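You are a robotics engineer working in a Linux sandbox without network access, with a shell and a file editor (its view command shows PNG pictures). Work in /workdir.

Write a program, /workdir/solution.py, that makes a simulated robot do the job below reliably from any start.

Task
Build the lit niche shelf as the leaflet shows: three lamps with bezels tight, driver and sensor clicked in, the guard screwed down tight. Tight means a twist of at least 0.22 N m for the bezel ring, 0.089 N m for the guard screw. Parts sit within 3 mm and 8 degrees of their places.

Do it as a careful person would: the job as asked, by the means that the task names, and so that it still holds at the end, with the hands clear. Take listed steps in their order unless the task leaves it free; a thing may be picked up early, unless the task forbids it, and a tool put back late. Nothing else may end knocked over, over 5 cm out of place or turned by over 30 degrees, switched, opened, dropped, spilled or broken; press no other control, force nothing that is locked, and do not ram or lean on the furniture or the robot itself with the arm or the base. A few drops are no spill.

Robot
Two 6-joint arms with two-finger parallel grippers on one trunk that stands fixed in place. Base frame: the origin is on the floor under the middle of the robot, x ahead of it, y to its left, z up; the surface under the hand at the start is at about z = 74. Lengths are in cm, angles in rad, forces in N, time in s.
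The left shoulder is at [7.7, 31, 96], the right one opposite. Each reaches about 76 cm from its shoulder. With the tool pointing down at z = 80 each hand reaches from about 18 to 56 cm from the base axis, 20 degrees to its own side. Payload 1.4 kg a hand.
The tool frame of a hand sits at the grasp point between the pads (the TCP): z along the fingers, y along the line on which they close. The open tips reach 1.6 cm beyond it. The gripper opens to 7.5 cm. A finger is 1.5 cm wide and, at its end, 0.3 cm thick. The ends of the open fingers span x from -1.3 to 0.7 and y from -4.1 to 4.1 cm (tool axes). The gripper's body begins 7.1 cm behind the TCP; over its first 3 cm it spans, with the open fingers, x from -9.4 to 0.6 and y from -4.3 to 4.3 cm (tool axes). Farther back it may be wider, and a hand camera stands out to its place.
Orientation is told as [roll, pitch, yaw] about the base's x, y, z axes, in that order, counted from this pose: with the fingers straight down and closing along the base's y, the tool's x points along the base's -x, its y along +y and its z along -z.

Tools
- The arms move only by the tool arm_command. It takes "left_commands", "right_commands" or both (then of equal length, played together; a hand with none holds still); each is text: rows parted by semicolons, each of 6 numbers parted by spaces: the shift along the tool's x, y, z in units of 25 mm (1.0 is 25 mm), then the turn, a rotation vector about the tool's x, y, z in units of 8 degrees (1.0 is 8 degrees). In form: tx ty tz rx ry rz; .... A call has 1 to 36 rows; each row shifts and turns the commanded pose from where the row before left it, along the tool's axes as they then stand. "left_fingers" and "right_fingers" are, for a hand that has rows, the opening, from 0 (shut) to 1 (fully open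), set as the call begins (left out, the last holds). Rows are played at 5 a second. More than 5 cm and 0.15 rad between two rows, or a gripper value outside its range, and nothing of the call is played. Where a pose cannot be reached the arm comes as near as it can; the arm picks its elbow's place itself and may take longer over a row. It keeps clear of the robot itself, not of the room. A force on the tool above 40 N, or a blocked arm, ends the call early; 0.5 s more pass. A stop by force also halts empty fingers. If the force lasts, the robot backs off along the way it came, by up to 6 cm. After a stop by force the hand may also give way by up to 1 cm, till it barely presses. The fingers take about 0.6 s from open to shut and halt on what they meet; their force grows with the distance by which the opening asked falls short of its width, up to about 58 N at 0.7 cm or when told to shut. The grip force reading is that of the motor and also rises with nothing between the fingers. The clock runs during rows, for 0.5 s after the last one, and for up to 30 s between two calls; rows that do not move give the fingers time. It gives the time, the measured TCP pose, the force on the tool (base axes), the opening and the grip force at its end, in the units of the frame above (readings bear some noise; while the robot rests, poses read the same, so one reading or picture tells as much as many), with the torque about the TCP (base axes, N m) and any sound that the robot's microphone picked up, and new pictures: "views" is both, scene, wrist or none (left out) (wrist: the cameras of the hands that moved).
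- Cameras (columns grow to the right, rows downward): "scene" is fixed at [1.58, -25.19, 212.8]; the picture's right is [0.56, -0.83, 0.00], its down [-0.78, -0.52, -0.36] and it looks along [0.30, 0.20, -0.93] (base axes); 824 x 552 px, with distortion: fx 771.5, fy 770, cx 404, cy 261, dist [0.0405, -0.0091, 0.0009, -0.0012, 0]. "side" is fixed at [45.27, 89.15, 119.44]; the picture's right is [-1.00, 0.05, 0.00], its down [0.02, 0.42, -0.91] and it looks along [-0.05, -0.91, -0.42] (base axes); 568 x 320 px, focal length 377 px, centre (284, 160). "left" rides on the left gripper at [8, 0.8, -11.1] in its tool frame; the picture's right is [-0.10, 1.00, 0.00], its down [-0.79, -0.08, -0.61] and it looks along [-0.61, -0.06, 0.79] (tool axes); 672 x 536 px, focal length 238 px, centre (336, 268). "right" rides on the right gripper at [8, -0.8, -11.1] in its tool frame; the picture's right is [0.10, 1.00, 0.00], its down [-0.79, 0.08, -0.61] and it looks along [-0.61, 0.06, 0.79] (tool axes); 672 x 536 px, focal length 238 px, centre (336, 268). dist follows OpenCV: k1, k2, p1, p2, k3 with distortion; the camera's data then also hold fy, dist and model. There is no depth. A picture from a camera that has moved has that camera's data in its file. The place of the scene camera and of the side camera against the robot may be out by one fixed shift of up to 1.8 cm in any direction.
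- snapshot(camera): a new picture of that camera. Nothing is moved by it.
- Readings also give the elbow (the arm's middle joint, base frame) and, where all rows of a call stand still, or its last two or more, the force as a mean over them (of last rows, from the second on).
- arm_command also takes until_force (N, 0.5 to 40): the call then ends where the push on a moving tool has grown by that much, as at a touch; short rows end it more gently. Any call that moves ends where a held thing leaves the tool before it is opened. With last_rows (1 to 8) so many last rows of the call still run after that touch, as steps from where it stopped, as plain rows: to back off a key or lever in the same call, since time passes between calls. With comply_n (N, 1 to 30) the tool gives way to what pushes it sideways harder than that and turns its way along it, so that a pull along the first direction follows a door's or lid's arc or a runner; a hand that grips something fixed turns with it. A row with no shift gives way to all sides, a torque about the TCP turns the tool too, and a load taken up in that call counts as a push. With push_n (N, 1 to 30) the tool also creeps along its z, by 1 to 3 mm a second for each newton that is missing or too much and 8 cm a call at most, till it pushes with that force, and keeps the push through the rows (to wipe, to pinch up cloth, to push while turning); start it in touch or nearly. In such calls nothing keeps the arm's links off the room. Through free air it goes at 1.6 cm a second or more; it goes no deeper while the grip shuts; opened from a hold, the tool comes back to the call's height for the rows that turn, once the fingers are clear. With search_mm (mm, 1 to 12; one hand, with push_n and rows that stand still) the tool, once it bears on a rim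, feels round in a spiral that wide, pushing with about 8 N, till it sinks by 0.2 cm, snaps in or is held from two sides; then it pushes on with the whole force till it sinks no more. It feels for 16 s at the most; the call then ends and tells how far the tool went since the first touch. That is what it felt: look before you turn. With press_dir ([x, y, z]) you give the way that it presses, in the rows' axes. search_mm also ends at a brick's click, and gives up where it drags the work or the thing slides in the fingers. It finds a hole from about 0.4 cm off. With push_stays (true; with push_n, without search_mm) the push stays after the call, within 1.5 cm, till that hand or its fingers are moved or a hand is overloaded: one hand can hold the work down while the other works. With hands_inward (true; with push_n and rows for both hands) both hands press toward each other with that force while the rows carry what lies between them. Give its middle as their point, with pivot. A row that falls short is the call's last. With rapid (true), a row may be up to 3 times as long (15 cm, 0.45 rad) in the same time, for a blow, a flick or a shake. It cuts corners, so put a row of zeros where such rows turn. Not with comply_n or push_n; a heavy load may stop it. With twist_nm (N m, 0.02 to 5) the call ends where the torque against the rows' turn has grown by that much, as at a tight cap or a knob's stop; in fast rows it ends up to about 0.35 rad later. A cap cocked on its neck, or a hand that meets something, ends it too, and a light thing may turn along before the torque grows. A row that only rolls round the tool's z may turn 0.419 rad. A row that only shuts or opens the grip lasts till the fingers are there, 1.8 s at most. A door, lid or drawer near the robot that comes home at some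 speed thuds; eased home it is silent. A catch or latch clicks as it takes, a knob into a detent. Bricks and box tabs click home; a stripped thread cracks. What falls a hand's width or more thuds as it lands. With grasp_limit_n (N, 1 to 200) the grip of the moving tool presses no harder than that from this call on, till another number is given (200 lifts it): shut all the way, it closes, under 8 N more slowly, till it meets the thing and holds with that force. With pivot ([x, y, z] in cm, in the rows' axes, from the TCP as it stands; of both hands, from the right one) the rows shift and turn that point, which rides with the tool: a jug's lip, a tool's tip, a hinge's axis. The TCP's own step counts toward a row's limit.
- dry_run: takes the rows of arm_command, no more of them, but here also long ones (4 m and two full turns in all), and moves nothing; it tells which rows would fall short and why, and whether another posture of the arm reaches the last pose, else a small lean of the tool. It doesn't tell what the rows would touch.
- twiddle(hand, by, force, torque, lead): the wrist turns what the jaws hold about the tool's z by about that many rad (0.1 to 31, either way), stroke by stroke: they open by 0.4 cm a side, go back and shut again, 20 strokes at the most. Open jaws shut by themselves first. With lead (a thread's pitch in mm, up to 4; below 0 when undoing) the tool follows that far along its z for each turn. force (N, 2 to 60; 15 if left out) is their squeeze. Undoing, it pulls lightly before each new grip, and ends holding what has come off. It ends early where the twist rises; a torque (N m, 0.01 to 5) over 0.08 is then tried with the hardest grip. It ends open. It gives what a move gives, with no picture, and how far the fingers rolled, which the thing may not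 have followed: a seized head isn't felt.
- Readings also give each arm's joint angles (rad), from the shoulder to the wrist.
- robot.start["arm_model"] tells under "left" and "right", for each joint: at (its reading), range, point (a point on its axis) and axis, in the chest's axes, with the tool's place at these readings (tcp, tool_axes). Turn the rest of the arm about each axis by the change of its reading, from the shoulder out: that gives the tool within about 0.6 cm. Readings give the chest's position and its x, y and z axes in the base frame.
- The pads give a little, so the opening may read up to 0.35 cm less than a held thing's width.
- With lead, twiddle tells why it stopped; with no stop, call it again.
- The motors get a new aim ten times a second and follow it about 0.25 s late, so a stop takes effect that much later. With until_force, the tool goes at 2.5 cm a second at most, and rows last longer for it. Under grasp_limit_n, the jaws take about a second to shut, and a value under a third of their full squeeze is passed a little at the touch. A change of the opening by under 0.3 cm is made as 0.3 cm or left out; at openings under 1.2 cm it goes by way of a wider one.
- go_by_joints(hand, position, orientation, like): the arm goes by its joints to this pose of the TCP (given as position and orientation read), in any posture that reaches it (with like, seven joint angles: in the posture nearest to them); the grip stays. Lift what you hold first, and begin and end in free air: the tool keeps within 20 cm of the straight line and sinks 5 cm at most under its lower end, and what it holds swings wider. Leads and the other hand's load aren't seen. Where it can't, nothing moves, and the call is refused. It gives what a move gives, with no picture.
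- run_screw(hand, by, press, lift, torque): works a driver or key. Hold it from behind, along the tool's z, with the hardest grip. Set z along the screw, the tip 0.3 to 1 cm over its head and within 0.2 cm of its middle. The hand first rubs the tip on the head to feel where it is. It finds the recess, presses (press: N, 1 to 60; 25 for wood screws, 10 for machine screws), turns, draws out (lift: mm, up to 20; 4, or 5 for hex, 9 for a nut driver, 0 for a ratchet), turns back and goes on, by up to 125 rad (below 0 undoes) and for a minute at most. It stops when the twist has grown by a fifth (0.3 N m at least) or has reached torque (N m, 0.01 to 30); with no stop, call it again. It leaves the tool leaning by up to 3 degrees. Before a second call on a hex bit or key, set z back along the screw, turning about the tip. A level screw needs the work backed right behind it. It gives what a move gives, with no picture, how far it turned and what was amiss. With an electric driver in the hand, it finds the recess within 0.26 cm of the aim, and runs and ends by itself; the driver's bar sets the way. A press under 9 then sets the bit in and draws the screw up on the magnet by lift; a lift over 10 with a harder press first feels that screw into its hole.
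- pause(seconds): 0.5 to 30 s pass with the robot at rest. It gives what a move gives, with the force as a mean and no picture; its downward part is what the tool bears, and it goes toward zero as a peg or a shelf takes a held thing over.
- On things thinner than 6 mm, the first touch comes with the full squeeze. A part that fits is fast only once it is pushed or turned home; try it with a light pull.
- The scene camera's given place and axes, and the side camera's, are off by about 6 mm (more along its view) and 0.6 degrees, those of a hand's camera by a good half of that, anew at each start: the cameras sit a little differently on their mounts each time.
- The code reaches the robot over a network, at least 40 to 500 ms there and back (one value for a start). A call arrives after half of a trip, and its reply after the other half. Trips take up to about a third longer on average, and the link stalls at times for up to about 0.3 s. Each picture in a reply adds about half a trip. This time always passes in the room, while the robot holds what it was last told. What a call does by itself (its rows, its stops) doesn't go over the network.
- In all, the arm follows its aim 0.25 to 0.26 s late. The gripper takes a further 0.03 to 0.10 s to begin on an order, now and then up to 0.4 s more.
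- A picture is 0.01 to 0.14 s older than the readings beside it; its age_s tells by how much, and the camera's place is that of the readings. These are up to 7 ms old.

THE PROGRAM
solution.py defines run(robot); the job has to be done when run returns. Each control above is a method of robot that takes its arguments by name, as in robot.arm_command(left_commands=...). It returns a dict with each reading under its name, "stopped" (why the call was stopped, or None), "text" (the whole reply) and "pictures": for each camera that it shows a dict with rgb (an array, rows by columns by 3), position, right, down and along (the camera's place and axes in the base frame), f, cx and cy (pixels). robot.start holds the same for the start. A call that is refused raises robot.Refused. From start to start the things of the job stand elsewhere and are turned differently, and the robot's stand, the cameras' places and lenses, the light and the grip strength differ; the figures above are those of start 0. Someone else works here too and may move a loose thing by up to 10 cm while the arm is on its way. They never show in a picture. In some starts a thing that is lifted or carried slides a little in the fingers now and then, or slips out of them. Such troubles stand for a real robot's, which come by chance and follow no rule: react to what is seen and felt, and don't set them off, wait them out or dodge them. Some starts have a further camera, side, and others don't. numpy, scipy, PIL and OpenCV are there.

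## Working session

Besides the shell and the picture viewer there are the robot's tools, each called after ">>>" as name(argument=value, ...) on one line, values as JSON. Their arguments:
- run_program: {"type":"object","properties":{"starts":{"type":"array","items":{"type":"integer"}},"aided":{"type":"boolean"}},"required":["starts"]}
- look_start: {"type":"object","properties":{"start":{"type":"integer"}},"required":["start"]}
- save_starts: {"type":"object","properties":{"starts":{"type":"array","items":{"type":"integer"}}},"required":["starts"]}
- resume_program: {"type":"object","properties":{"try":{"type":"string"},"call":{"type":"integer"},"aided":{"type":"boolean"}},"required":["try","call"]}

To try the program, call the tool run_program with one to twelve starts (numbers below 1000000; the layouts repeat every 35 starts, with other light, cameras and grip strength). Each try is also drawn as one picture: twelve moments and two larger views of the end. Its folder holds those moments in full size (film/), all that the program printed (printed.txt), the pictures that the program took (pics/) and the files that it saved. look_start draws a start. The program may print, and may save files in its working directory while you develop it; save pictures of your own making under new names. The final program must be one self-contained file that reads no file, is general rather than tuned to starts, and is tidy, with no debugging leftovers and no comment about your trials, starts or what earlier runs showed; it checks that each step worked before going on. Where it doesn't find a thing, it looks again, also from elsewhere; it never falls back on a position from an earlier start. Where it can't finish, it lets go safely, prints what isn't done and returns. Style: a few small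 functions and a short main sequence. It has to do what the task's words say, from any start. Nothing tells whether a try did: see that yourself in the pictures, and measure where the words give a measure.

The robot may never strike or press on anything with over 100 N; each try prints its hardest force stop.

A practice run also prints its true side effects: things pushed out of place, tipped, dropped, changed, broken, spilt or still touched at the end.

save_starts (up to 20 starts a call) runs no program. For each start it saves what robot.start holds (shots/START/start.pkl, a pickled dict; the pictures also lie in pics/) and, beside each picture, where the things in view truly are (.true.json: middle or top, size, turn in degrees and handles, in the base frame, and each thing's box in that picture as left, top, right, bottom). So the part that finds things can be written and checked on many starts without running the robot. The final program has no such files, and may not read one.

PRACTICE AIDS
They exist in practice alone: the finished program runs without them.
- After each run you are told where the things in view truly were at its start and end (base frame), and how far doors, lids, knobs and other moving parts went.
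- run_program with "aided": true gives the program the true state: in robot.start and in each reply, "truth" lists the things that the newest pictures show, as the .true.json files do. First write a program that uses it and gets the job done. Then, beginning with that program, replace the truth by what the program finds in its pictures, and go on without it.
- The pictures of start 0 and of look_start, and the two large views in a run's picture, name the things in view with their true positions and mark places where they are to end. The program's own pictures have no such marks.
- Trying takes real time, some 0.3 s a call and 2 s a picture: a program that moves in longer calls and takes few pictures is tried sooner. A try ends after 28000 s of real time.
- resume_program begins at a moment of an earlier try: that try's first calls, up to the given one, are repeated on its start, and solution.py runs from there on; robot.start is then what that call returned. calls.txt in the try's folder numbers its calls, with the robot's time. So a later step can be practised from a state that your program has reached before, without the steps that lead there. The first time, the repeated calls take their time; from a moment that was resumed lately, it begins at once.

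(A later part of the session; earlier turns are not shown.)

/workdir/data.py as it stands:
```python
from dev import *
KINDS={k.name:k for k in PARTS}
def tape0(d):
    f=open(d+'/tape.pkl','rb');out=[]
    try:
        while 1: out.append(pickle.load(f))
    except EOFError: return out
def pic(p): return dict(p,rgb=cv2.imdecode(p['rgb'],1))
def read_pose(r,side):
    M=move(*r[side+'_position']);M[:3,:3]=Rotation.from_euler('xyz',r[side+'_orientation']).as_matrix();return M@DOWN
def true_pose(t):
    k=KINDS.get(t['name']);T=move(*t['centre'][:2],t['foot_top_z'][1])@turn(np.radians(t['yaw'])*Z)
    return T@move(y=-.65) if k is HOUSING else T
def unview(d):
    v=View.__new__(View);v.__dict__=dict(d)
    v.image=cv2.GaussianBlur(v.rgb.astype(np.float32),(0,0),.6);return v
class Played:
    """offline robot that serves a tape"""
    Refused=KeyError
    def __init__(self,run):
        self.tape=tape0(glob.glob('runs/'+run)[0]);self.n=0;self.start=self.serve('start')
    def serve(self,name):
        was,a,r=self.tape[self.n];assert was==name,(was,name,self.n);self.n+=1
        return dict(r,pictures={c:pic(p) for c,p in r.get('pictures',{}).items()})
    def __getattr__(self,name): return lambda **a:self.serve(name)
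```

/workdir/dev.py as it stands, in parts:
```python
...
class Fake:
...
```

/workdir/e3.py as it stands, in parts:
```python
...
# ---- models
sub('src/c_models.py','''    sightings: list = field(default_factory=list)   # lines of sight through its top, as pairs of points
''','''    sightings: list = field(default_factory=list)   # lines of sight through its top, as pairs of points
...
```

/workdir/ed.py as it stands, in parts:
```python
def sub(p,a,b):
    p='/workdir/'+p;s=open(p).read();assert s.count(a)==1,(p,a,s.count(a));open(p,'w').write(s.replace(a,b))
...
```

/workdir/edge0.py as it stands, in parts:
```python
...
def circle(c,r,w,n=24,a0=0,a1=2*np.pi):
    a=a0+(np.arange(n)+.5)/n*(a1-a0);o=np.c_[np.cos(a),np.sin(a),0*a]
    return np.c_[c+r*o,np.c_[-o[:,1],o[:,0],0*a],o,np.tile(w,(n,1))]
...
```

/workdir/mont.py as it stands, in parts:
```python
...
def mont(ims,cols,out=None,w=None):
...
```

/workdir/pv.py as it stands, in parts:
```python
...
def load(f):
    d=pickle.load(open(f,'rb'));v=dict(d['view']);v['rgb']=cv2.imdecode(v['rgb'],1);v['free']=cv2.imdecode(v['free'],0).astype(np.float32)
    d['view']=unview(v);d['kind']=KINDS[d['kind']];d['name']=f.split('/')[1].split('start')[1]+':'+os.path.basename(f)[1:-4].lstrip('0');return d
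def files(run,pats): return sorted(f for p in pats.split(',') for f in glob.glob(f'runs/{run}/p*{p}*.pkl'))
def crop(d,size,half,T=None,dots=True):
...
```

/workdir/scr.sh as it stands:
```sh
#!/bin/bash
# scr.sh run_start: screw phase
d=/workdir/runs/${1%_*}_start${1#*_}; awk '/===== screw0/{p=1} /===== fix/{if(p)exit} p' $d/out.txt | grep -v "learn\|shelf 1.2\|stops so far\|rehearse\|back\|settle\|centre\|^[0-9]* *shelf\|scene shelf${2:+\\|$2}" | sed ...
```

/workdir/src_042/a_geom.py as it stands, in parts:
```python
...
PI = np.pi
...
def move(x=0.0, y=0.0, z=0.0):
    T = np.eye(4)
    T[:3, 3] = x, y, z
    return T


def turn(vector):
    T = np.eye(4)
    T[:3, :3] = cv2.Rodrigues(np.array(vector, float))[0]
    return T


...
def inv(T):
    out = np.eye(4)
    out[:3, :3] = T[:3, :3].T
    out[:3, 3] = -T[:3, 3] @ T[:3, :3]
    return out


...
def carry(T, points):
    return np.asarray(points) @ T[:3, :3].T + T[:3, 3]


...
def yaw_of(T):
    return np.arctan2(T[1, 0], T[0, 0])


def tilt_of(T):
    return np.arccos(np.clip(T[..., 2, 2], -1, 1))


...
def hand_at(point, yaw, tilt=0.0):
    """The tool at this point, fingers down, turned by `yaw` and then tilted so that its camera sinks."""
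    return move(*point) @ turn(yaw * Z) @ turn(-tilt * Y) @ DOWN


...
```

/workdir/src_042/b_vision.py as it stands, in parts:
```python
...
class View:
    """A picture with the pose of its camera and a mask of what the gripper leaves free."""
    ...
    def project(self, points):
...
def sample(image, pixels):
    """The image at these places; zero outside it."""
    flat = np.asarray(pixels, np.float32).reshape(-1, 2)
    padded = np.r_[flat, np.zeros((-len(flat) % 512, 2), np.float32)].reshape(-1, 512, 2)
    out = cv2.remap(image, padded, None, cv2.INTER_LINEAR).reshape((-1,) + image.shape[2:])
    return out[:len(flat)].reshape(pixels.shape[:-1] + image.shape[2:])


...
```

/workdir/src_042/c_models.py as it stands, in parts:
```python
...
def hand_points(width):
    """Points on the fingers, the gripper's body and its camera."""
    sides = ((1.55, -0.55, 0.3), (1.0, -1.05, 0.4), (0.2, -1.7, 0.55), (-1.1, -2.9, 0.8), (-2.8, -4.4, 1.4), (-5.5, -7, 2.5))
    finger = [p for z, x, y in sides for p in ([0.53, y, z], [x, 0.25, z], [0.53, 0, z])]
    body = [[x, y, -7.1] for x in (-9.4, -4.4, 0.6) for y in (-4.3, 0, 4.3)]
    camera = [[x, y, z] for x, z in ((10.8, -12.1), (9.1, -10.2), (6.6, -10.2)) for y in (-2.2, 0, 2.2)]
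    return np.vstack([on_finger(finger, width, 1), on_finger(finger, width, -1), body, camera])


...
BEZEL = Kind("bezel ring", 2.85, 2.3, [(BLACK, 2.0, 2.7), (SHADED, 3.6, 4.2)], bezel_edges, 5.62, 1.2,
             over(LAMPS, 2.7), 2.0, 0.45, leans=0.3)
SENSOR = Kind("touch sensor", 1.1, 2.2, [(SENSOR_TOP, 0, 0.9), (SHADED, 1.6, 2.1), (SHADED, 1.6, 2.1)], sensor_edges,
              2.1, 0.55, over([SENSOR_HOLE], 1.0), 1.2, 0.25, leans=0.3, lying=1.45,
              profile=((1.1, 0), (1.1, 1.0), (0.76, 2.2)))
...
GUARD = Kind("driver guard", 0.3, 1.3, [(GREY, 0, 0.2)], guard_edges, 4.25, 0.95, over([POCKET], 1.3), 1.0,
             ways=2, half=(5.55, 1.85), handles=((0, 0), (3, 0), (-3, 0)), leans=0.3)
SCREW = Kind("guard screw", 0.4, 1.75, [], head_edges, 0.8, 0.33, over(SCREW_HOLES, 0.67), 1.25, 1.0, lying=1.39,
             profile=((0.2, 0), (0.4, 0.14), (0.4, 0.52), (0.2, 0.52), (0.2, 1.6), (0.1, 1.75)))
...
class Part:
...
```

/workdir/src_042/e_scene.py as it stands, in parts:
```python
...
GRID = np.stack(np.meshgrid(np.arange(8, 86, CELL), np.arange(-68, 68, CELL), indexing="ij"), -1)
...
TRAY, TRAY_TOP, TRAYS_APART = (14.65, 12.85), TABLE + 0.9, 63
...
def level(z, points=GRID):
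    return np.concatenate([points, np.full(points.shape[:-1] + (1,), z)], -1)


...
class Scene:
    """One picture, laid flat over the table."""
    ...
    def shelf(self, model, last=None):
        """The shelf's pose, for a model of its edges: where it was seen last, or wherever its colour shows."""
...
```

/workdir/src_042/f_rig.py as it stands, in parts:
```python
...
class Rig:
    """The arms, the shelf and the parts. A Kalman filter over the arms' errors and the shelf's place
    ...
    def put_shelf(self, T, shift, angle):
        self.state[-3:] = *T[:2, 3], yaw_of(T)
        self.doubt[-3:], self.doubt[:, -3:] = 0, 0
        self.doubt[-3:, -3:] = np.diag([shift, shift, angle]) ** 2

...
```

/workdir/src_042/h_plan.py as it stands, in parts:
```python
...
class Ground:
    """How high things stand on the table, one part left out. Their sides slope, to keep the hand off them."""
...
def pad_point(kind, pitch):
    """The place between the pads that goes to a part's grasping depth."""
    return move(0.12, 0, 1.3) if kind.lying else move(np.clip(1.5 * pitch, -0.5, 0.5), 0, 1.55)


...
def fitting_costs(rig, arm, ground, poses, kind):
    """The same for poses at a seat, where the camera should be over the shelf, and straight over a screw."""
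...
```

View /workdir/v/a.png

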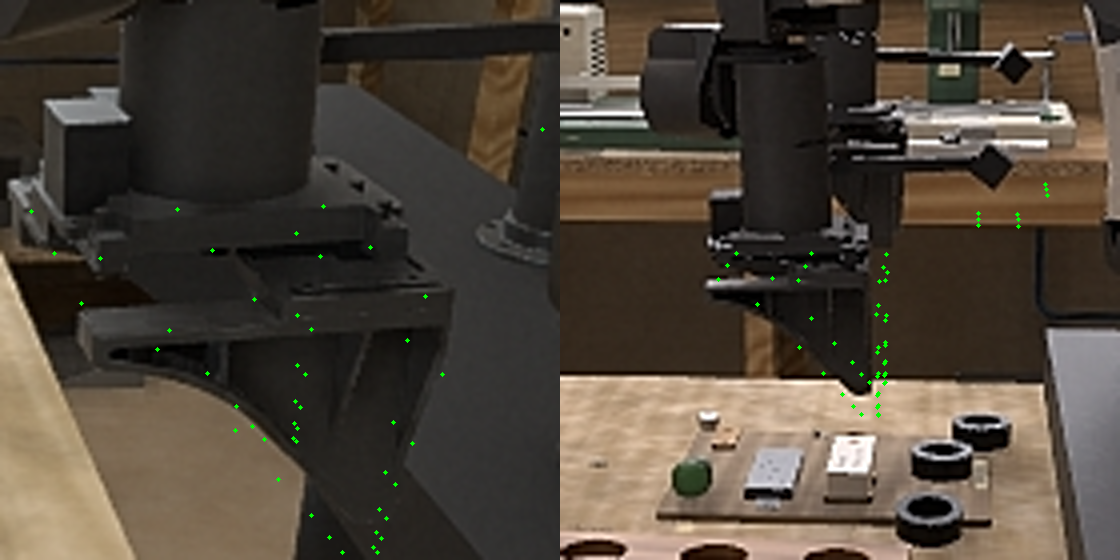

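```bash
cd /workdir
python3 - <<'E'
from ed import *
sub('src/c_models.py',"""    body = [[x, y, -7.1]""","""    finger += [[x, y, -5.3] for x in (-9.4, -8.2) for y in (0, 1.3, 2.6)]
    body = [[x, y, -7.1]""")
E
cat ed.py dev.py; cat src/a_geom.py | sed -n '95,188p'; grep -h "goal" runs/042_start*/out.txt | grep from | cut -c1-60
```

```text
def sub(p,a,b):
    p='/workdir/'+p;s=open(p).read();assert s.count(a)==1,(p,a,s.count(a));open(p,'w').write(s.replace(a,b))
def cut(p,a,b,new):
    "replace from the start of text a up to (not including) text b; b=None: to the end"
    p='/workdir/'+p;s=open(p).read();assert s.count(a)==1,(p,a,s.count(a));i=s.index(a);j=len(s) if b is None else s.index(b,i+1)
    open(p,'w').write(s[:i]+new+s[j:])
# offline helpers: exec the sources
import glob,pickle,sys,json
for _f in sorted(glob.glob('/workdir/src/[a-x]_*.py')): exec(compile(open(_f).read(),_f,'exec'))
from mont import mont
from truth import things,start
np.set_printoptions(precision=3,suppress=True,linewidth=190)
def overlay(view,E,T,agrees=None,s=3,pad=12,size=None):
    u=view.project(carry(T,E[:,:3]));H,W=view.rgb.shape[:2]
    x0,y0=np.clip(u.min(0)-pad,0,[W-20,H-20]).astype(int);x1,y1=np.clip(u.max(0)+pad,[x0+20,y0+20],[W,H]).astype(int)
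    if size: s=size/max(x1-x0,y1-y0)
    im=cv2.resize(view.rgb[y0:y1,x0:x1,::-1],None,fx=s,fy=s,interpolation=cv2.INTER_CUBIC)
    for i,v in enumerate(u):
        c=(0,255,0) if agrees is None or agrees[i] else (0,0,255)
        if abs(v).max()<3000: cv2.circle(im,tuple(np.round(((v-[x0,y0]+.5)*s-.5)*16).astype(int)),14,c,-1,cv2.LINE_AA,4)
    return im
def label(im,t):
    im=np.ascontiguousarray(im);cv2.putText(im,t,(2,12),0,.42,(0,0,0),3);cv2.putText(im,t,(2,12),0,.42,(0,255,255),1);return im

LOG=[]
def trace(*a): LOG.append(a)
class Fake:
    def __init__(self,s): self.start=start(s)
def tilt_of(T):
    return np.arccos(np.clip(T[..., 2, 2], -1, 1))


def wrap(angle):
    return (angle + PI) % (2 * PI) - PI


def span(reach, step):
    n = round(reach / step)
    return np.arange(-n, n + 1) * step


def shifted(T, xs, ys, zs=(0.0,)):
    """The pose, shifted over a grid in the base's axes."""
    grid = np.stack(np.meshgrid(xs, ys, zs), -1).reshape(-1, 3)
    poses = np.tile(T, (len(grid), 1, 1))
    poses[:, :3, 3] += grid
    return poses


def gap(T, half, points):
    """How far these points lie, seen from above, outside a rectangle round the pose."""
    c, s = np.cos(yaw_of(T)), np.sin(yaw_of(T))
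    return norm(np.maximum(abs((points[..., :2] - T[:2, 3]) @ [[c, -s], [s, c]]) - half, 0))


def hand_at(point, yaw, tilt=0.0):
    """The tool at this point, fingers down, turned by `yaw` and then tilted so that its camera sinks."""
    return move(*point) @ turn(yaw * Z) @ turn(-tilt * Y) @ DOWN


# ---------------------------------------------------------------- the arms' kinematics

DOWN = np.diag([-1.0, 1.0, -1.0, 1.0])
SIDES = {"left": 1, "right": -1}
LOW = np.array([-2.58, -1.536, 0.30, -1.536, 0.035, -2.059])
HIGH = np.array([2.58, 2.059, 3.054, 1.536, 3.107, 2.059])
UPPER_ARM, FOREARM, WRIST, HAND = 26.4, np.array([24.5, 0, 6.0]), 7.4, np.array([4.4, 0, 16.63])
# The robot keeps these balls round a hand (middle, radius) out of these boxes round its body (middle, half sides).
HAND_BALLS = np.array([[8.4, 0, -11.3, 2], [-4.1, 0, -6.5, 7.2], [-2.2, 0, -1.7, 5]])
BODY_BOXES = np.array([[[1, 0, 72.3], [15, 44.5, 12.3]], [[6.1, 30, 98.7], [5.1, 3.7, 7.8]], [[-5.4, 0, 100], [8.6, 19, 30]]])


def links(q, sign):
    """The frames of the six joints, then that of the tool."""
    q = np.moveaxis(q, -1, 0)
    out = [move(6, 30 * sign, 96) @ spin(Z, -sign * q[0])]
    out.append(out[-1] @ move(2) @ spin(Y, q[1]))
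    out.append(out[-1] @ move(z=UPPER_ARM) @ spin(Y, q[2] - PI / 2))
    out.append(out[-1] @ move(*FOREARM) @ spin(Y, q[3] - PI / 2))
    out.append(out[-1] @ move(z=-WRIST) @ spin(X, sign * (q[4] - PI / 2)))
    out.append(out[-1] @ spin(Z, sign * q[5]))
    return out + [out[-1] @ DOWN @ move(*HAND)]


def forward(q, sign):
    return links(q, sign)[-1]


def inverse(T, sign):
    """Joint angles for a pose or a stack of poses; the elbow's angle is negative where it is too far."""
    wrist = T[..., :3, 3] - T[..., :3, :3] @ HAND - [6, 30 * sign, 96]
    swing = np.arctan2(wrist[..., 1], wrist[..., 0])
    R = T[..., :3, :3] * [-1, 1, -1]
    c, s = np.cos(swing)[..., None], np.sin(swing)[..., None]
    ahead, across = c * R[..., 0, :] + s * R[..., 1, :], c * R[..., 1, :] - s * R[..., 0, :]
    pitch = np.arctan2(ahead[..., 2], R[..., 2, 2])
    lean = -np.arcsin(np.clip(across[..., 2], -1, 1))
    roll = np.arctan2(across[..., 0], across[..., 1])
    x = norm(wrist[..., :2]) - 2 + WRIST * np.sin(pitch)
    z = wrist[..., 2] + WRIST * np.cos(pitch)
    a, b = UPPER_ARM, norm(FOREARM)
    cosine = (x * x + z * z - a * a - b * b) / (2 * a * b)
    bend = np.arccos(np.clip(cosine, -1, 1))
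    shoulder = np.arctan2(x, z) - np.arctan2(b * np.sin(bend), a + b * np.cos(bend))
    elbow = np.where(cosine > 1, -cosine, bend + np.arctan2(FOREARM[2], FOREARM[0]))
    return np.stack([-sign * swing, shoulder, elbow, pitch - shoulder - elbow + PI, PI / 2 + sign * lean,
                     sign * roll], -1)


def jacobian(q, sign):
    """How the tool shifts (m) and turns for each joint, in the base's axes."""
    *joints, tool = links(q, sign)
    axes = [-sign * Z, Y, Y, Y, sign * X, sign * Z]
    axes = np.array([F[:3, :3] @ a for F, a in zip(joints, axes)])
    return np.r_[np.cross(axes, [(tool - F)[:3, 3] / 100 for F in joints]).T, axes.T]


def body_clearance(poses):
    balls = carry_all(poses, HAND_BALLS[:, :3])
    balls[..., 1] = abs(balls[..., 1])
    outside = np.maximum(abs(balls[..., None, :] - BODY_BOXES[:, 0]) - BODY_BOXES[:, 1], 0)
    return (norm(outside).min(-1) - HAND_BALLS[:, 3]).min(-1)
  17    goal [33.6  0.1 76.8] 1.5707963267948966 from [49.7 
  17    goal [38.  -0.4 76.8] 1.5707963267948966 from [56.3 
  17    goal [32.   4.7 76.8] 1.5707963267948966 from [41.2 
  17    goal [33.3  1.  76.8] 1.5707963267948966 from [52.4 
  17    goal [38.  -0.6 76.8] 1.5707963267948966 from [52.5 
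  17    goal [33.3  9.6 76.8] 1.5707963267948966 from [48.3 
  17    goal [38.   0.4 76.8] 1.5707963267948966 from [54.1 
  17    goal [38.  10.4 76.8] 1.5707963267948966 from [54.  
  17    goal [34.2  4.8 76.8] 1.5707963267948966 from [52.2 
  17    goal [38.   0.3 76.8] 1.5707963267948966 from [56.1 
  17    goal [38.   0.1 76.8] 1.5707963267948966 from [58.1 
  17    goal [33.5  9.  76.8] 1.5707963267948966 from [44.7 
```

```bash
cd /workdir && cat > t70.py <<'E'
from data import *
class R: pass
rig=Rig(Fake(0))
rig.clutter=np.zeros(GRID.shape[:2],np.uint8);rig.bare=np.ones(GRID.shape[:2],bool)
rig.fitted=[Part(k,s) for k in (BEZEL,SENSOR,GUARD) for s in k.seats]
def test(x,y,yaw):
    rig.trays=[move(x+12,y+31.5*s,TRAY_TOP) for s in (1,-1)]
    rig.put_shelf(move(x,y)@turn(yaw*Z),1,1);g=Ground(rig);s=f'{x} {y:3d} {np.degrees(yaw):4.0f}'
    for seat in SCREW.seats:
        s+=' ||'
        for arm in rig.arms:
            for t in (30,36):
                yaws=np.arange(24)*PI/12;p=carry(rig.shelf@seat,(SCREW.short-SCREW.depth)*Z)
                P=np.array([hand_at(p,a,-np.radians(t))@inv(pad_point(SCREW,0)) for a in yaws])
                c=fitting_costs(rig,arm,g,P,SCREW);k=np.argmin(c)
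                s+=f' {arm.side[0]}{t} {c[k]:4.1f}@{np.degrees(yaw_of(inv(rig.shelf)@P[k])):4.0f}'
    print(s)
for yaw in (PI/2,-PI/2):
  for x in (32,35,38):
    for y in (-5,0,5,10): test(x,y,yaw)
E
python3 t70.py
```

```text
32  -5   90 || l30  3.8@ 135 l36  inf@  90 r30  1.3@  45 r36  1.9@  30 || l30  2.8@ 150 l36  3.6@ 165 r30  1.8@  30 r36  3.2@  30
32   0   90 || l30  3.7@ 135 l36  inf@  90 r30  1.3@  45 r36  1.9@  45 || l30  2.0@ 165 l36  2.4@ 165 r30  2.0@  30 r36  3.4@  30
32   5   90 || l30  3.7@ 135 l36  inf@  90 r30  1.3@  45 r36  1.9@  45 || l30  1.5@ 165 l36  2.0@ 165 r30  2.5@  30 r36  3.8@  30
32  10   90 || l30  3.7@ 135 l36  inf@  90 r30  1.3@  45 r36  1.9@  45 || l30  1.4@ 165 l36  2.0@ 165 r30  3.2@  30 r36  4.5@  30
35  -5   90 || l30  3.8@ 135 l36  inf@  90 r30  1.3@  30 r36  1.9@  30 || l30  2.6@ -30 l36  2.9@ 165 r30  1.8@  30 r36  2.9@-150
35   0   90 || l30  3.7@ 135 l36  inf@  90 r30  1.3@  30 r36  1.9@  30 || l30  1.7@ 165 l36  2.2@ 165 r30  1.9@  30 r36  3.3@  30
35   5   90 || l30  3.0@ -45 l36  4.2@ -45 r30  1.3@  45 r36  1.9@  30 || l30  1.4@ 165 l36  1.9@ 165 r30  2.2@  30 r36  3.5@  30
35  10   90 || l30  2.1@ -30 l36  3.2@ -30 r30  1.3@  45 r36  1.9@  45 || l30  1.4@ 165 l36  1.9@ 165 r30  2.7@  30 r36  4.0@  30
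38  -5   90 || l30  2.2@ -75 l36  2.9@ -75 r30  1.3@  30 r36  1.9@  15 || l30  1.9@ -60 l36  2.6@ 165 r30  1.5@-135 r36  2.1@-135
38   0   90 || l30  1.9@ -60 l36  2.7@ -60 r30  1.3@  30 r36  1.9@  30 || l30  1.6@ 165 l36  2.1@ 165 r30  1.7@-135 r36  2.3@-120
38   5   90 || l30  1.7@ -60 l36  2.4@ -60 r30  1.3@  30 r36  1.9@  30 || l30  1.4@ 165 l36  1.9@ 165 r30  1.8@-120 r36  2.5@-120
38  10   90 || l30  1.5@ -45 l36  2.1@ -45 r30  1.4@  45 r36  1.9@  45 || l30  1.4@ 165 l36  1.9@ 165 r30  2.1@-105 r36  2.8@-105
32  -5  -90 || l30  1.3@ -30 l36  1.9@ -30 r30  1.4@  60 r36  1.9@  60 || l30  1.9@ -30 l36  3.3@ -30 r30  1.3@-150 r36  1.9@-150
32   0  -90 || l30  1.3@ -30 l36  1.9@ -30 r30  1.6@  75 r36  2.4@  60 || l30  1.8@ -30 l36  3.2@ -15 r30  1.4@-150 r36  1.9@-150
32   5  -90 || l30  1.3@ -15 l36  1.9@ -15 r30  1.8@  75 r36  4.1@-150 || l30  1.8@ -15 l36  2.6@ -15 r30  1.4@-150 r36  1.9@-150
32  10  -90 || l30  1.3@ -15 l36  1.9@ -15 r30  4.7@-150 r36  4.9@-150 || l30  1.5@ -15 l36  2.4@ -15 r30  1.5@-150 r36  2.0@-150
35  -5  -90 || l30  1.4@ -30 l36  1.9@ -30 r30  1.4@  60 r36  1.9@  60 || l30  1.9@ -30 l36  3.3@ -30 r30  1.4@-150 r36  1.9@-165
35   0  -90 || l30  1.4@ -30 l36  1.9@ -15 r30  1.7@  75 r36  3.0@  60 || l30  1.8@ -30 l36  2.9@ -15 r30  1.4@-150 r36  1.9@-150
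35   5  -90 || l30  1.3@ -15 l36  1.9@ -15 r30  2.5@  75 r36  4.2@-150 || l30  1.7@ -15 l36  2.5@ -15 r30  1.4@-150 r36  1.9@-150
35  10  -90 || l30  1.3@ -15 l36  1.9@  -0 r30  7.5@  90 r36  inf@ -90 || l30  1.5@ -15 l36  2.4@ -15 r30  1.4@-150 r36  1.9@-150
38  -5  -90 || l30  1.4@ -30 l36  1.9@ -15 r30  1.5@  60 r36  2.0@  60 || l30  2.1@ -30 l36  3.4@ -30 r30  1.4@-165 r36  1.9@-165
38   0  -90 || l30  1.4@ -15 l36  1.9@ -15 r30  2.0@  75 r36  3.6@-165 || l30  1.8@ -30 l36  2.8@ -15 r30  1.4@-150 r36  1.9@-150
38   5  -90 || l30  1.3@ -15 l36  1.9@ -15 r30  inf@ -90 r36  inf@ -90 || l30  1.6@ -15 l36  2.5@ -15 r30  1.4@-150 r36  1.9@-150
38  10  -90 || l30  1.4@ -15 l36  1.9@  -0 r30  inf@ -90 r36  inf@ -90 || l30  1.5@ -15 l36  2.4@ -15 r30  1.5@-150 r36  2.0@-150
```

```bash
cd /workdir && cat > t71.py <<'E'
# t71.py run s:call,call ... : the last two pictures of screws before these calls, with the fingers' goal
from pv import *
ims=[]
for a in sys.argv[2:]:
    s,cs=a.split(':');fs=files(f'{sys.argv[1]}_start{s}','high_screw')
    for c in map(int,cs.split(',')):
        f=[f for f in fs if int(os.path.basename(f)[1:5])<c][-1];d=load(f);ims.append(crop(d,270,75))
mont(ims,4,'v/a.png')
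E
rm -f v/a.png; python3 t71.py 042 0:1120,1141,1395 7:927 20:884,922,954,1081 34:1026,1046,1145,1448 15:842,1065 | head
```

```text
(no output)
```

View /workdir/v/a.png

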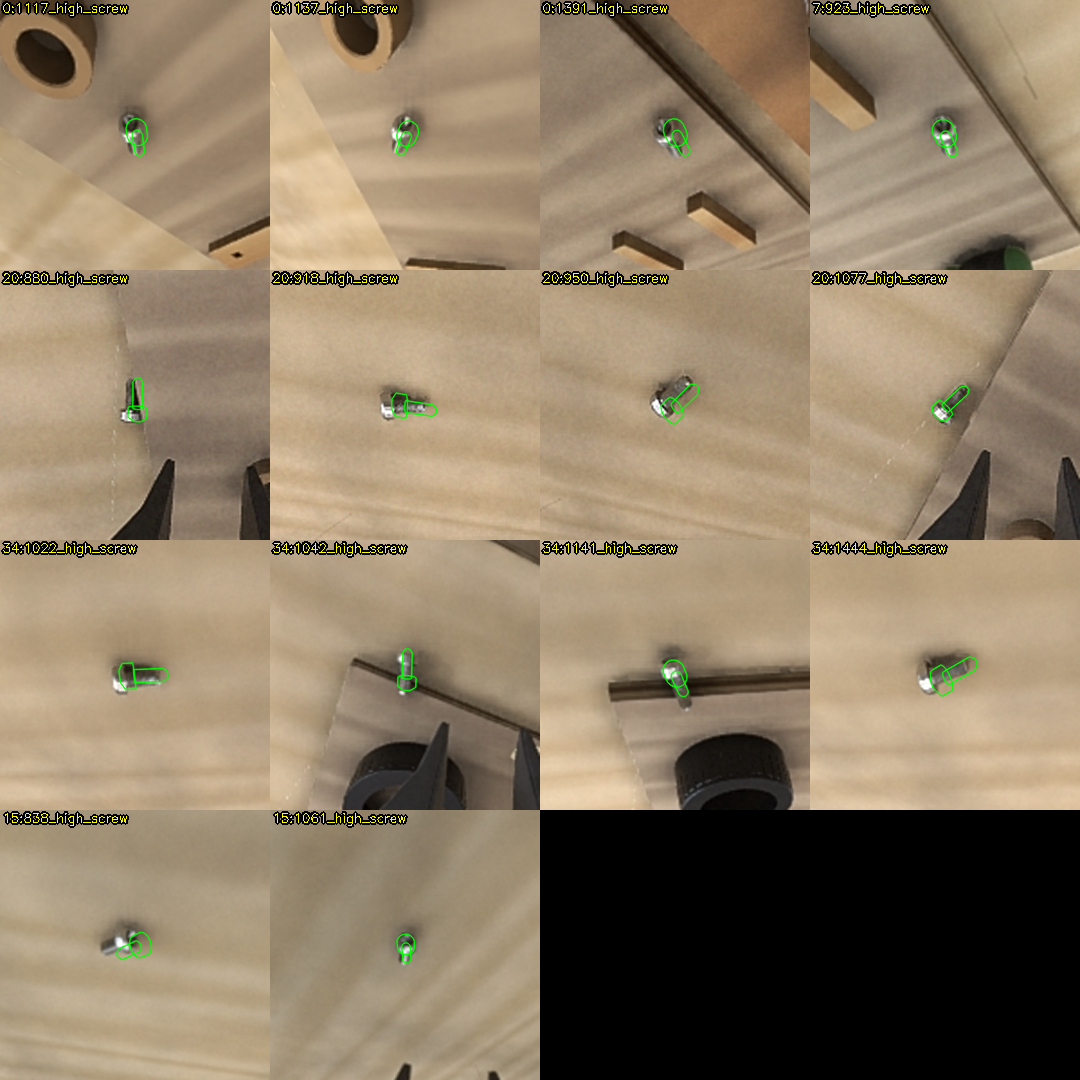

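```bash
cd /workdir && cat t60.py; for a in "042_0 right 1120 1120" "042_0 right 1141 1141" "042_0 right 1305 1305" "042_0 right 1205 1205" "042_7 right 927 927" "042_7 right 969 969" "042_7 right 998 998" "042_15 right 1065 1065" "042_5 left 894 894"; do python3 t60.py $a; done; grep -h "settle" runs/042_start0/out.txt | awk '$1>1110 && $1<1140' | sed 's/  */ /g';  grep -h "settle" runs/042_start7/out.txt | awk '$1>915 && $1<970' | sed 's/  */ /g'
```

```text
from data import *
import sys
T=tape0('runs/%s_start%s'%tuple(sys.argv[1].split('_')));side=sys.argv[2];sg=SIDES[side]
# commanded pose tracked from the rows
cmd=None
np.set_printoptions(precision=0,suppress=True,linewidth=200)
for n,(name,a,r) in enumerate(T):
    if name=='start': cmd=read_pose(r,side);continue
    if name=='go_by_joints' and a['hand']==side:
        M=move(*a['position']);M[:3,:3]=Rotation.from_euler('xyz',a['orientation']).as_matrix();cmd=M@DOWN
    k=0
    if name=='arm_command' and side+'_commands' in a:
        for row in a[side+'_commands'].split(';'):
            cmd=cmd@pose_of(np.array(row.split(),float)*np.repeat([2.5,np.radians(8)],3));k+=1
        if r['stopped']: cmd=read_pose(r,side)
    if int(sys.argv[3])<=n<=int(sys.argv[4]):
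        q=inverse(read_pose(r,side),sg);aim=inverse(cmd,sg)
        print(n,k,a.get(side+'_fingers'),'q',q*1000,'q-aim',(q-aim)*1000,'F',np.array(r[side+'_contact_force']),r[side+'_ft_torque'][2],r[side+'_width'])
1120 16 None q [ -68.  610. 2115. -185. 2087.  640.] q-aim [  4. -19.  -2.   3.  12.  -3.] F [-1. -0.  4.] -0.01 2.46
1141 16 None q [  62.  825. 1713.  301. 2421.  508.] q-aim [ -3. -24. -10.  -4.  27.  -7.] F [-3. -1.  5.] 0.04 2.49
1305 16 None q [-196.  594. 2415. -784. 1784.  882.] q-aim [  0. -13.  -7. -41.  -1.   6.] F [-1.  0.  3.] -0.03 2.49
1205 16 None q [   -3.   886.  1508.   741.   775. -1575.] q-aim [ -2. -17.  -5.  15.  -4.  -1.] F [-2. -0.  4.] -0.01 2.64
927 16 None q [ 521.  659. 2071. -292. 1974.  868.] q-aim [ -3. -19.  -6. -16.   2.  -6.] F [-0. -0.  4.] -0.02 2.39
969 16 None q [  266.   591.  2093.   211.   780. -1199.] q-aim [ -3. -17.  -6.  20.  -2.  -1.] F [-2. -2.  4.] 0.0 2.66
998 16 None q [ 382.  727. 1928.  -86.  971. -670.] q-aim [ -3. -19.   6.  11.  -4.  -6.] F [-2. -1.  4.] -0.04 2.64
1065 16 None q [  30. 1302.  679.  590. 1875.  930.] q-aim [ -2. -24.  -9.  28.  -0.  -6.] F [ 3. -0.  3.] -0.03 2.4
894 17 None q [  662.  1179.  1059.   181.   876. -1051.] q-aim [ -4. -20.   2.  10.  -7.  -3.] F [-5.  4.  2.] 0.0 2.4
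1113 settle guard screw [4.6 0.6 4.6 8. ] [ 48.4 -38.9 75.4]
1113 settle guard screw [55.8 8.2 59.9 5.9] [ 48.1 -39. 75.9]
1115 settle guard screw [4.6 0.6 4.6 8. ] [ 48.6 -39.4 75.4]
1117 settle guard screw [51.4 6. 77.9 10.2] [ 48.3 -39.2 75.6]
1133 settle guard screw [4.6 0.6 4.6 8. ] [ 48.6 -38.7 75.4]
1133 settle guard screw [65.8 12.7 45.1 10. ] [ 48.3 -38.8 76. ]
1135 settle guard screw [4.6 0.6 4.6 8. ] [ 48.8 -38.9 75.4]
1137 settle guard screw [58.9 8. 55.4 8.4] [ 48.5 -38.7 75.7]
 919 settle guard screw [4.6 0.6 4.6 4. ] [ 48. -10. 75.4]
 919 settle guard screw [46.1 4.4 68.2 8.8] [ 48. -10.1 75.6]
 921 settle guard screw [4.6 0.6 4.6 8. ] [ 48.3 -10.1 75.4]
 923 settle guard screw [ 34.5 2.5 102.7 9.7] [ 48.2 -10.1 75.4]
 938 settle guard screw [4.6 0.6 4.6 8. ] [ 48.1 -10. 75.4]
 938 settle guard screw [37.4 2.9 83. 9.4] [ 48.1 -10. 75.5]
 940 settle guard screw [4.6 0.6 4.6 8. ] [ 48.1 -10.1 75.4]
 942 settle guard screw [ 18. 3.8 109.6 10.3] [ 48.2 -10.1 75.3]
 961 settle guard screw [4.6 0.6 4.6 8. ] [ 39.2 -11.4 75.4]
 961 settle guard screw [ 17.8 1.1 102.3 8. ] [ 39.2 -11.3 75.3]
 963 settle guard screw [4.6 0.6 4.6 8. ] [ 39.2 -11.5 75.4]
 965 settle guard screw [ 38.9 4.3 104.8 11.3] [ 39.3 -11.5 75.5]
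```

```bash
cd /workdir && cat t66.py | head -20; cat > t72.py <<'E'
from pv import *
from t66 import scenes, flat
ims=[]
for run,c in [('042_start0',1120),('042_start0',1141),('042_start0',1305),('042_start7',927)]:
    T=tape0('runs/'+run);f=[f for f in files(run,'high_screw') if int(os.path.basename(f)[1:5])<c][-1];d=load(f)
    n=int(os.path.basename(f)[1:5]);H=d['hand']@inv(read_pose(T[n][2],d['side']))@read_pose(T[c][2],d['side'])
    P=carry(H,hand_points(2.5));print(run,c,'tilt',np.degrees(PI-tilt_of(H)).round(),'lean',np.degrees(H[2,1]).round(1),'tip',carry(H,1.55*Z).round(1),'cam',P[-9:][np.argmin(P[-9:,2])].round(1),P[-8].round(1))
    k=max(i for i in range(c) if T[i][0]=='snapshot');S=Scene(View(pic(T[k][2]['pictures']['scene'])))
    x0,y0=15,-60
    px=S.view.project(level(75.5,np.stack(np.meshgrid(np.arange(65,15,-.125),np.arange(0,-60,-.125),indexing='ij'),-1)))
    im=sample(S.view.image,px)[...,::-1].astype(np.uint8).copy()
    for p in P: cv2.circle(im,(int(-p[1]*8),int((65-p[0])*8)),2,(0,255,0) if p[2]>77.5 else (0,0,255),-1)
    ims.append(im)
mont(ims,2,'v/a.png')
E
rm -f v/a.png; python3 t72.py 2>&1 | tail -5
```

```text
from pv import *
def scenes(run):
    return [(i,pic(r['pictures']['scene'])) for i,(n,a,r) in enumerate(tape0(glob.glob('runs/'+run)[0])) if n=='snapshot']
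def flat(S,x0,x1,y0,y1,k=2):
    rgb=sample(S.view.image,S.view.project(level(74.5)))
    a,b=cells(np.array([x0,y0])).astype(int),cells(np.array([x1,y1])).astype(int)
    return cv2.resize(np.clip(rgb[a[1]:b[1],a[0]:b[0],::-1][::-1,::-1],0,255).astype(np.uint8),None,fx=k,fy=k,interpolation=cv2.INTER_CUBIC)
if __name__=='__main__':
    ims=[]
    sc=scenes('041_start34');print([i for i,_ in sc][:8])
    for i,p in (sc[0],sc[3]): ims.append(label(flat(Scene(View(p)),25,75,-50,25,1.8),f'34:{i}'))
    sc=scenes('041_start20');i,p=[s for s in sc if s[0]>520][0];S=Scene(View(p))
    sp=6*S.specks()
    for at in peaks(sp,4,0.1,22): print(GRID[at],round(float(sp[at]),2),end='; ')
    near=norm(GRID-[69.5,-24])<3;print('\nnear',sp[near].max(),GRID[near][sp[near].argmax()],S.free[near].mean(),S.clutter()[near].mean())
    ims.append(label(flat(S,60,80,-35,-12,5),f'20:{i}'))
    mont(ims,2,'v/a.png')
042_start0 1120 tilt 45.0 lean 0.0 tip [ 48.8 -39.9  75.8] cam [ 37.7 -30.   77.7] [ 37.8 -26.6  77.9]
042_start0 1141 tilt 52.0 lean -28.1 tip [ 49.6 -39.8  76.4] cam [ 41.4 -27.2  77. ] [ 38.3 -26.7  78.2]
042_start0 1305 tilt 53.0 lean 30.3 tip [ 49.7 -39.   76.2] cam [ 38.9 -28.6  76.7] [ 38.9 -25.5  78. ]
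042_start7 927 tilt 47.0 lean 15.8 tip [ 49.7 -10.4  75.9] cam [35.  -7.2 77.1] [33.5 -4.3 77.8]
```

View /workdir/v/a.png

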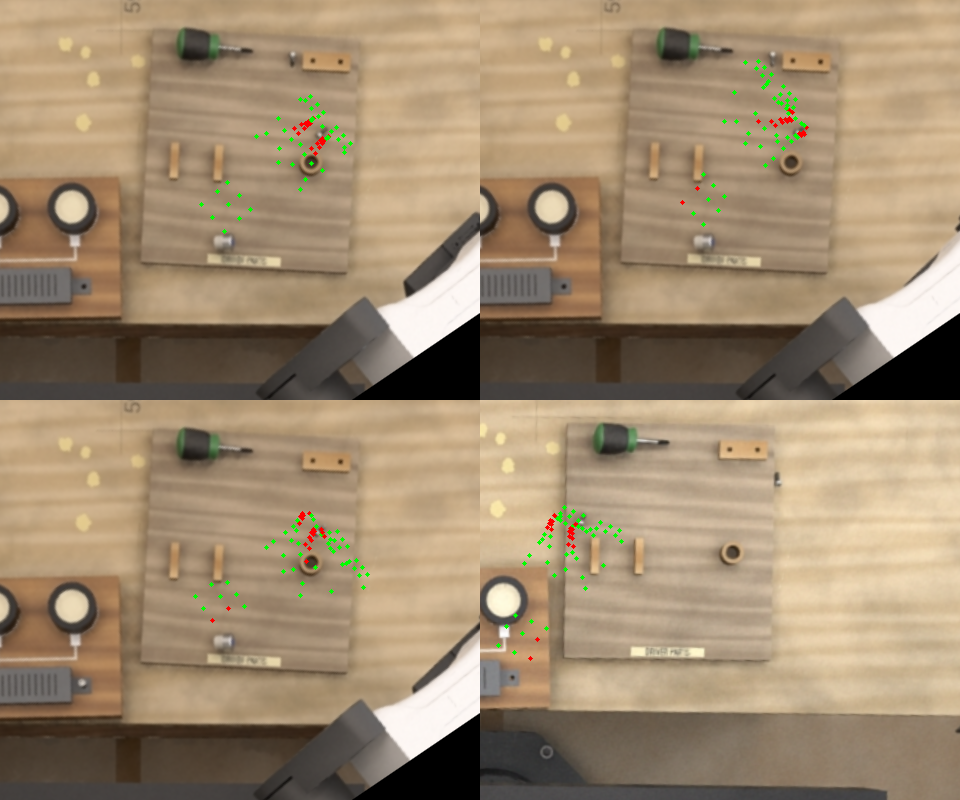

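```bash
cd /workdir && grep -n -i "pull" src_039/*.py src_036/*.py src_040/*.py | cut -c1-160; grep -h "pull" runs/039*/out.txt runs/036*/out.txt runs/037*/out.txt runs/038*/out.txt 2>/dev/null | head -20 | cut -c1-120; grep -l "pull" x*.py; for s in 22 11 19 24 13; do echo "== $s"; ./scr.sh 042_$s "load\|track\|examine\|shove" 120 | awk '/off seat/{printf "%s:%s ", $1,$6; n=1; next} {if(n)print ""; n=0; print}' | grep -v "shut\|^$" | sed 's/direct.*hand tilt/ht/; s/(array.*//' | cut -c1-100; done
```

```text
 268 pull 0.3 [-0.8 -0.4  1.5] 0.78 42.4 [-1.1, -0.1, 0.1]
 269 pull 0.6 [-1.9 -1.   2. ] 0.78 42.0 [-0.4, 0.1, -0.4]
 270 pull 0.9 [-2.1 -1.1  3.6] 0.78 41.8 [0.4, 0.0, -0.6]
 271 pull 1.2 [-1.5 -0.8  8. ] 0.78 42.2 [0.5, 1.5, -1.3]
 272 pull 1.6 [-2.1 -0.7 10.8] 0.78 41.7 [1.4, 0.9, -0.5]
 294 pull 0.3 [-1.2  0.5  1.6] 0.78 43.4 [0.2, 0.2, -1.4]
 295 pull 0.6 [-1.1  0.7  3.5] 0.78 43.6 [0.9, 0.5, -0.3]
 296 pull 0.9 [-1.8  0.8  6.9] 0.78 43.6 [-0.5, 0.4, -1.1]
 297 pull 1.2 [-2.1  1.  10. ] 0.78 44.3 [-0.5, 0.9, 0.4]
 298 pull 1.6 [-1.7  1.2 13.4] 0.78 43.9 [-0.1, -0.4, -4.0]
== 22
 865 ===== screw0 at 1949 05:47:23 cpu 124
 876 plan [52.2 -38.3 75.6] tilt 80.0 right ht 44.0 None
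 883 lowered [1.7 -0.5 4.8 -0.1 -0.4 0.1]
893:3.] 898:-0.1] 
 902 check [-0.6 0.6 0.] -0.043654831720942866 [-0. -0. -0.]
 902 ## screw0 OK 88
 902 ===== screw1 at 2036 05:49:12 cpu 131
 911 plan [75.9 -38. 75.3] tilt 80.0 right ht 44.0 
 937 plan [75.2 -38. 74.8] tilt 80.0 right ht 44.0 
 997 plan [74.7 -37.7 75.] tilt 80.0 right ht 48.0 
1009 plan [72.3 -36.8 75.3] tilt 80.0 right ht 50.0 None
1017 lowered [3.2 -0.3 14.8 -0.1 -1.2 0.2]
1017 TROUBLE the fingers met something beside the guard screw
1070 plan [73.2 -37.1 74.8] tilt 80.0 right ht 48.0 
1082 plan [71.6 -36.5 74.9] tilt 80.0 right ht 51.0 None
1094 plan [70. -35.4 75.3] tilt 80.0 right ht 51.0 None
1101 lowered [2.8 -1. 13.1 0.1 -0.6 -0.1]
1101 TROUBLE the fingers met something beside the guard screw
1150 plan [71. -34.2 74.7] tilt 80.0 right ht 42.0 
1157 lowered [0.4 -1.3 4.2 -0.1 -0.2 0.1]
1171 plan [43.5 -20.2 75.5] tilt 80.0 right ht 50.0 None
1179 lowered [4.9 0.7 6.9 0.5 -1.3 -0.2]
1188:-1.1] 1192:-1.] 1197:-1.] 1202:-1.] 1207:-3.5] 
1211 check [-0.1 0.5 0.] 0.04009533917141539 [-0. -0. -0.]
1211 ## screw1 OK 788
== 11
 798 ===== screw0 at 1830 05:45:28 cpu 101
 816 plan [76.7 -35.8 75.1] tilt 80.0 left ht 148.0 None
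 828 plan [74.8 -36.9 75.3] tilt 80.0 right ht 44.0 
 840 plan [73.3 -36.2 75.3] tilt 80.0 right ht 48.0 
 852 plan [72. -35.4 74.8] tilt 80.0 right ht 51.0 None
 859 lowered [1. 0.6 10.9 0.1 -0.5 0.2]
 859 TROUBLE the fingers met something beside the guard screw
 882 plan [52.4 -36. 75.9] tilt 80.0 right ht 2.0 
 890 lowered [0.7 0.1 4.3 0. -0.1 -0.2]
 905 plan [43.5 -20.5 75.4] tilt 80.0 right ht 44.0 None
 913 lowered [-0.4 -0.3 5.1 0.2 -0.1 -0.]
923:5.4] 928:4.] 
 932 check [-0. -0.1 0.] -0.0001346314860484199 [-0. -0. 0.]
 932 ## screw0 OK 369
 932 ===== screw1 at 2200 05:50:38 cpu 131
 979 plan [71.8 -35.1 75.1] tilt 80.0 right ht 51.0 None
 991 plan [70.3 -33.4 75.3] tilt 80.0 right ht 50.0 None
 999 lowered [0.3 -1.7 2.1 0. 0.2 0.]
1008:6.6] 1013:4.4] 
1017 check [-0.2 -0.1 0.] 0.023470097017366243 [0. 0. -0.]
1017 ## screw1 OK 225
== 19
 886 ===== screw0 at 2114 05:49:58 cpu 158
 897 plan [72.5 -30.4 74.8] tilt 80.0 right ht 48.0 
 905 lowered [-1. -0.5 1.1 -0.1 0.3 -0.2]
 906 TROUBLE the fingers did not get the guard screw
 917 plan [72.8 -30.4 74.8] tilt 80.0 right ht 48.0 
 929 plan [70.8 -29. 74.8] tilt 80.0 right ht 42.0 
 937 lowered [0.5 -0.1 0.6 -0.1 0.2 -0.3]
 938 TROUBLE the fingers did not get the guard screw
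 955 plan [50.6 -44.1 75.2] tilt 80.0 right ht 4.0 
 963 lowered [0.4 -0.4 4.6 0. -0.2 0.]
 964 TROUBLE the fingers did not get the guard screw
 987 plan [51. -44.3 74.7] tilt 80.0 right ht 0.0 
 994 lowered [0.7 0.2 4. 0.1 -0.3 -0.]
1010 plan [43.2 -20.8 75.5] tilt 80.0 right ht 44.0 None
1017 lowered [0.9 -0.1 3. 0. -0.2 -0.1]
1027:3.8] 1031:1.2] 
1035 check [0.5 0.6 0.] 0.042172732916156974 [0. -0. -0.]
1035 ## screw0 OK 383
1035 ===== screw1 at 2497 05:55:08 cpu 190
1078 plan [70.9 -29.1 75.2] tilt 80.0 right ht 42.0 
1086 lowered [0.9 -1.1 2.8 -0. -0.2 -0.1]
1087 TROUBLE the fingers did not get the guard screw
1110 plan [72.8 -31.5 75.1] tilt 80.0 right ht 46.0 
1118 lowered [0.3 -0.2 2.2 -0.1 -0.2 -0.2]
1120 TROUBLE the fingers did not get the guard screw
1169 plan [72.6 -31.6 75.2] tilt 80.0 right ht 46.0 
1215 plan [71.2 -29. 74.8] tilt 80.0 right ht 48.0 
1263 plan [70.4 -28.9 75.2] tilt 80.0 right ht 48.0 
1299 plan [36.4 4.6 81.5] tilt 80.0 left ht 44.0 None
1301 TROUBLE the is not where it was
1353 plan [69.9 -29.9 75.4] tilt 80.0 right ht 42.0 
1360 lowered [1. -0.5 6.3 0. -0. 0.1]
1375 plan [47.2 18.8 75.6] tilt 80.0 left ht 44.0 None
1383 lowered [-0.8 0.4 4.7 -0.2 0.1 0.3]
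1392:1.3] 1397:1.6] 1401:1.6] 1406:1.6] 1411:-0.] 
1415 check [0.2 -0. 0.] 0.00011810309970883281 [-0. 0. 0.]
1415 ## screw1 OK 1007
== 24
 887 ===== screw0 at 1979 05:48:53 cpu 118
 898 plan [62.7 -25.7 75.3] tilt 80.0 right ht 30.0 
 905 lowered [0.1 -0.2 9.2 0.1 -0.1 0.1]
 906 TROUBLE the fingers did not get the guard screw
 917 plan [59.6 -24.8 75.5] tilt 80.0 right ht 16.0 
 925 lowered [-0.4 -0.1 3.8 0.2 0. 0.1]
 940 plan [34.2 -12.1 74.4] tilt 80.0 right ht 0.0 
 948 lowered [0.9 0. 5. -0.1 -0.1 -0.1]
 963 plan [41.7 -18.3 75.4] tilt 80.0 right ht 44.0 None
 970 lowered [1.4 -0.4 5.3 -0. -0.3 -0.2]
980:2.7] 984:2.4] 988:-1.] 
 992 check [-0.2 0. 0.] 0.00025563469023381913 [0. -0. -0.]
 992 ## screw0 OK 244
 992 ===== screw1 at 2223 05:52:55 cpu 137
1013 plan [55.1 -30.2 75.8] tilt 80.0 right ht 4.0 
1021 lowered [0. -0.5 5.3 -0. -0.1 -0.2]
1036 plan [33.9 -7.6 74.4] tilt 80.0 right ht 2.0 
1044 lowered [0.2 -0.4 6.4 0.1 -0.1 -0.1]
1059 plan [33.1 -7.6 74.5] tilt 80.0 left ht 44.0 None
1069 lowered [0.5 -0. 4.1 0. -0.1 0.1]
1077:0.6] 1082:-1.9] 
1086 check [-0.2 -0. 0.] 0.0002513914405710693 [-0. -0. -0.]
1086 ## screw1 OK 225
== 13
 759 ===== screw0 at 1932 05:43:36 cpu 159
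 788 plan [49.1 -37.1 76.2] tilt 80.0 right ht 44.0 None
 796 lowered [1. 0.2 8. -0.2 -0.2 -0.2]
805:-0.3] 809:-3.2] 
 813 check [-0.5 -0.3 0.] -0.018894828126292396 [0. -0. -0.]
 813 ## screw0 OK 142
 813 ===== screw1 at 2074 05:45:53 cpu 171
 820 plan [32.6 -40.7 75.6] tilt 0.0 right ht 24.0 None
 827 lowered [-0. -1.4 8.4 -0.7 0.2 0.2]
 828 TROUBLE the fingers met something beside the guard screw
 839 plan [32. -40.7 75.3] tilt 80.0 right ht 2.0 
 847 lowered [0.9 -1.2 4. -0.1 -0.3 -0.1]
 862 plan [42.2 -15.4 76.4] tilt 0.0 right ht 24.0 None
 870 lowered [5.9 4.1 19.4 1.3 -1.1 0.3]
 871 TROUBLE the fingers met something beside the guard screw
 882 plan [42. -15.4 76.6] tilt 0.0 right ht 24.0 None
 889 lowered [1.6 0.5 11.6 0.5 -0.3 -0.2]
 890 TROUBLE the fingers met something beside the guard screw
 945 plan [42.1 -15.4 76.4] tilt 0.0 right ht 24.0 None
 953 lowered [5.3 1.1 15.5 -0.2 -1.6 0.1]
 954 TROUBLE the fingers met something beside the guard screw
 960 ## screw1 FAILED the fingers met something beside the guard screw
```

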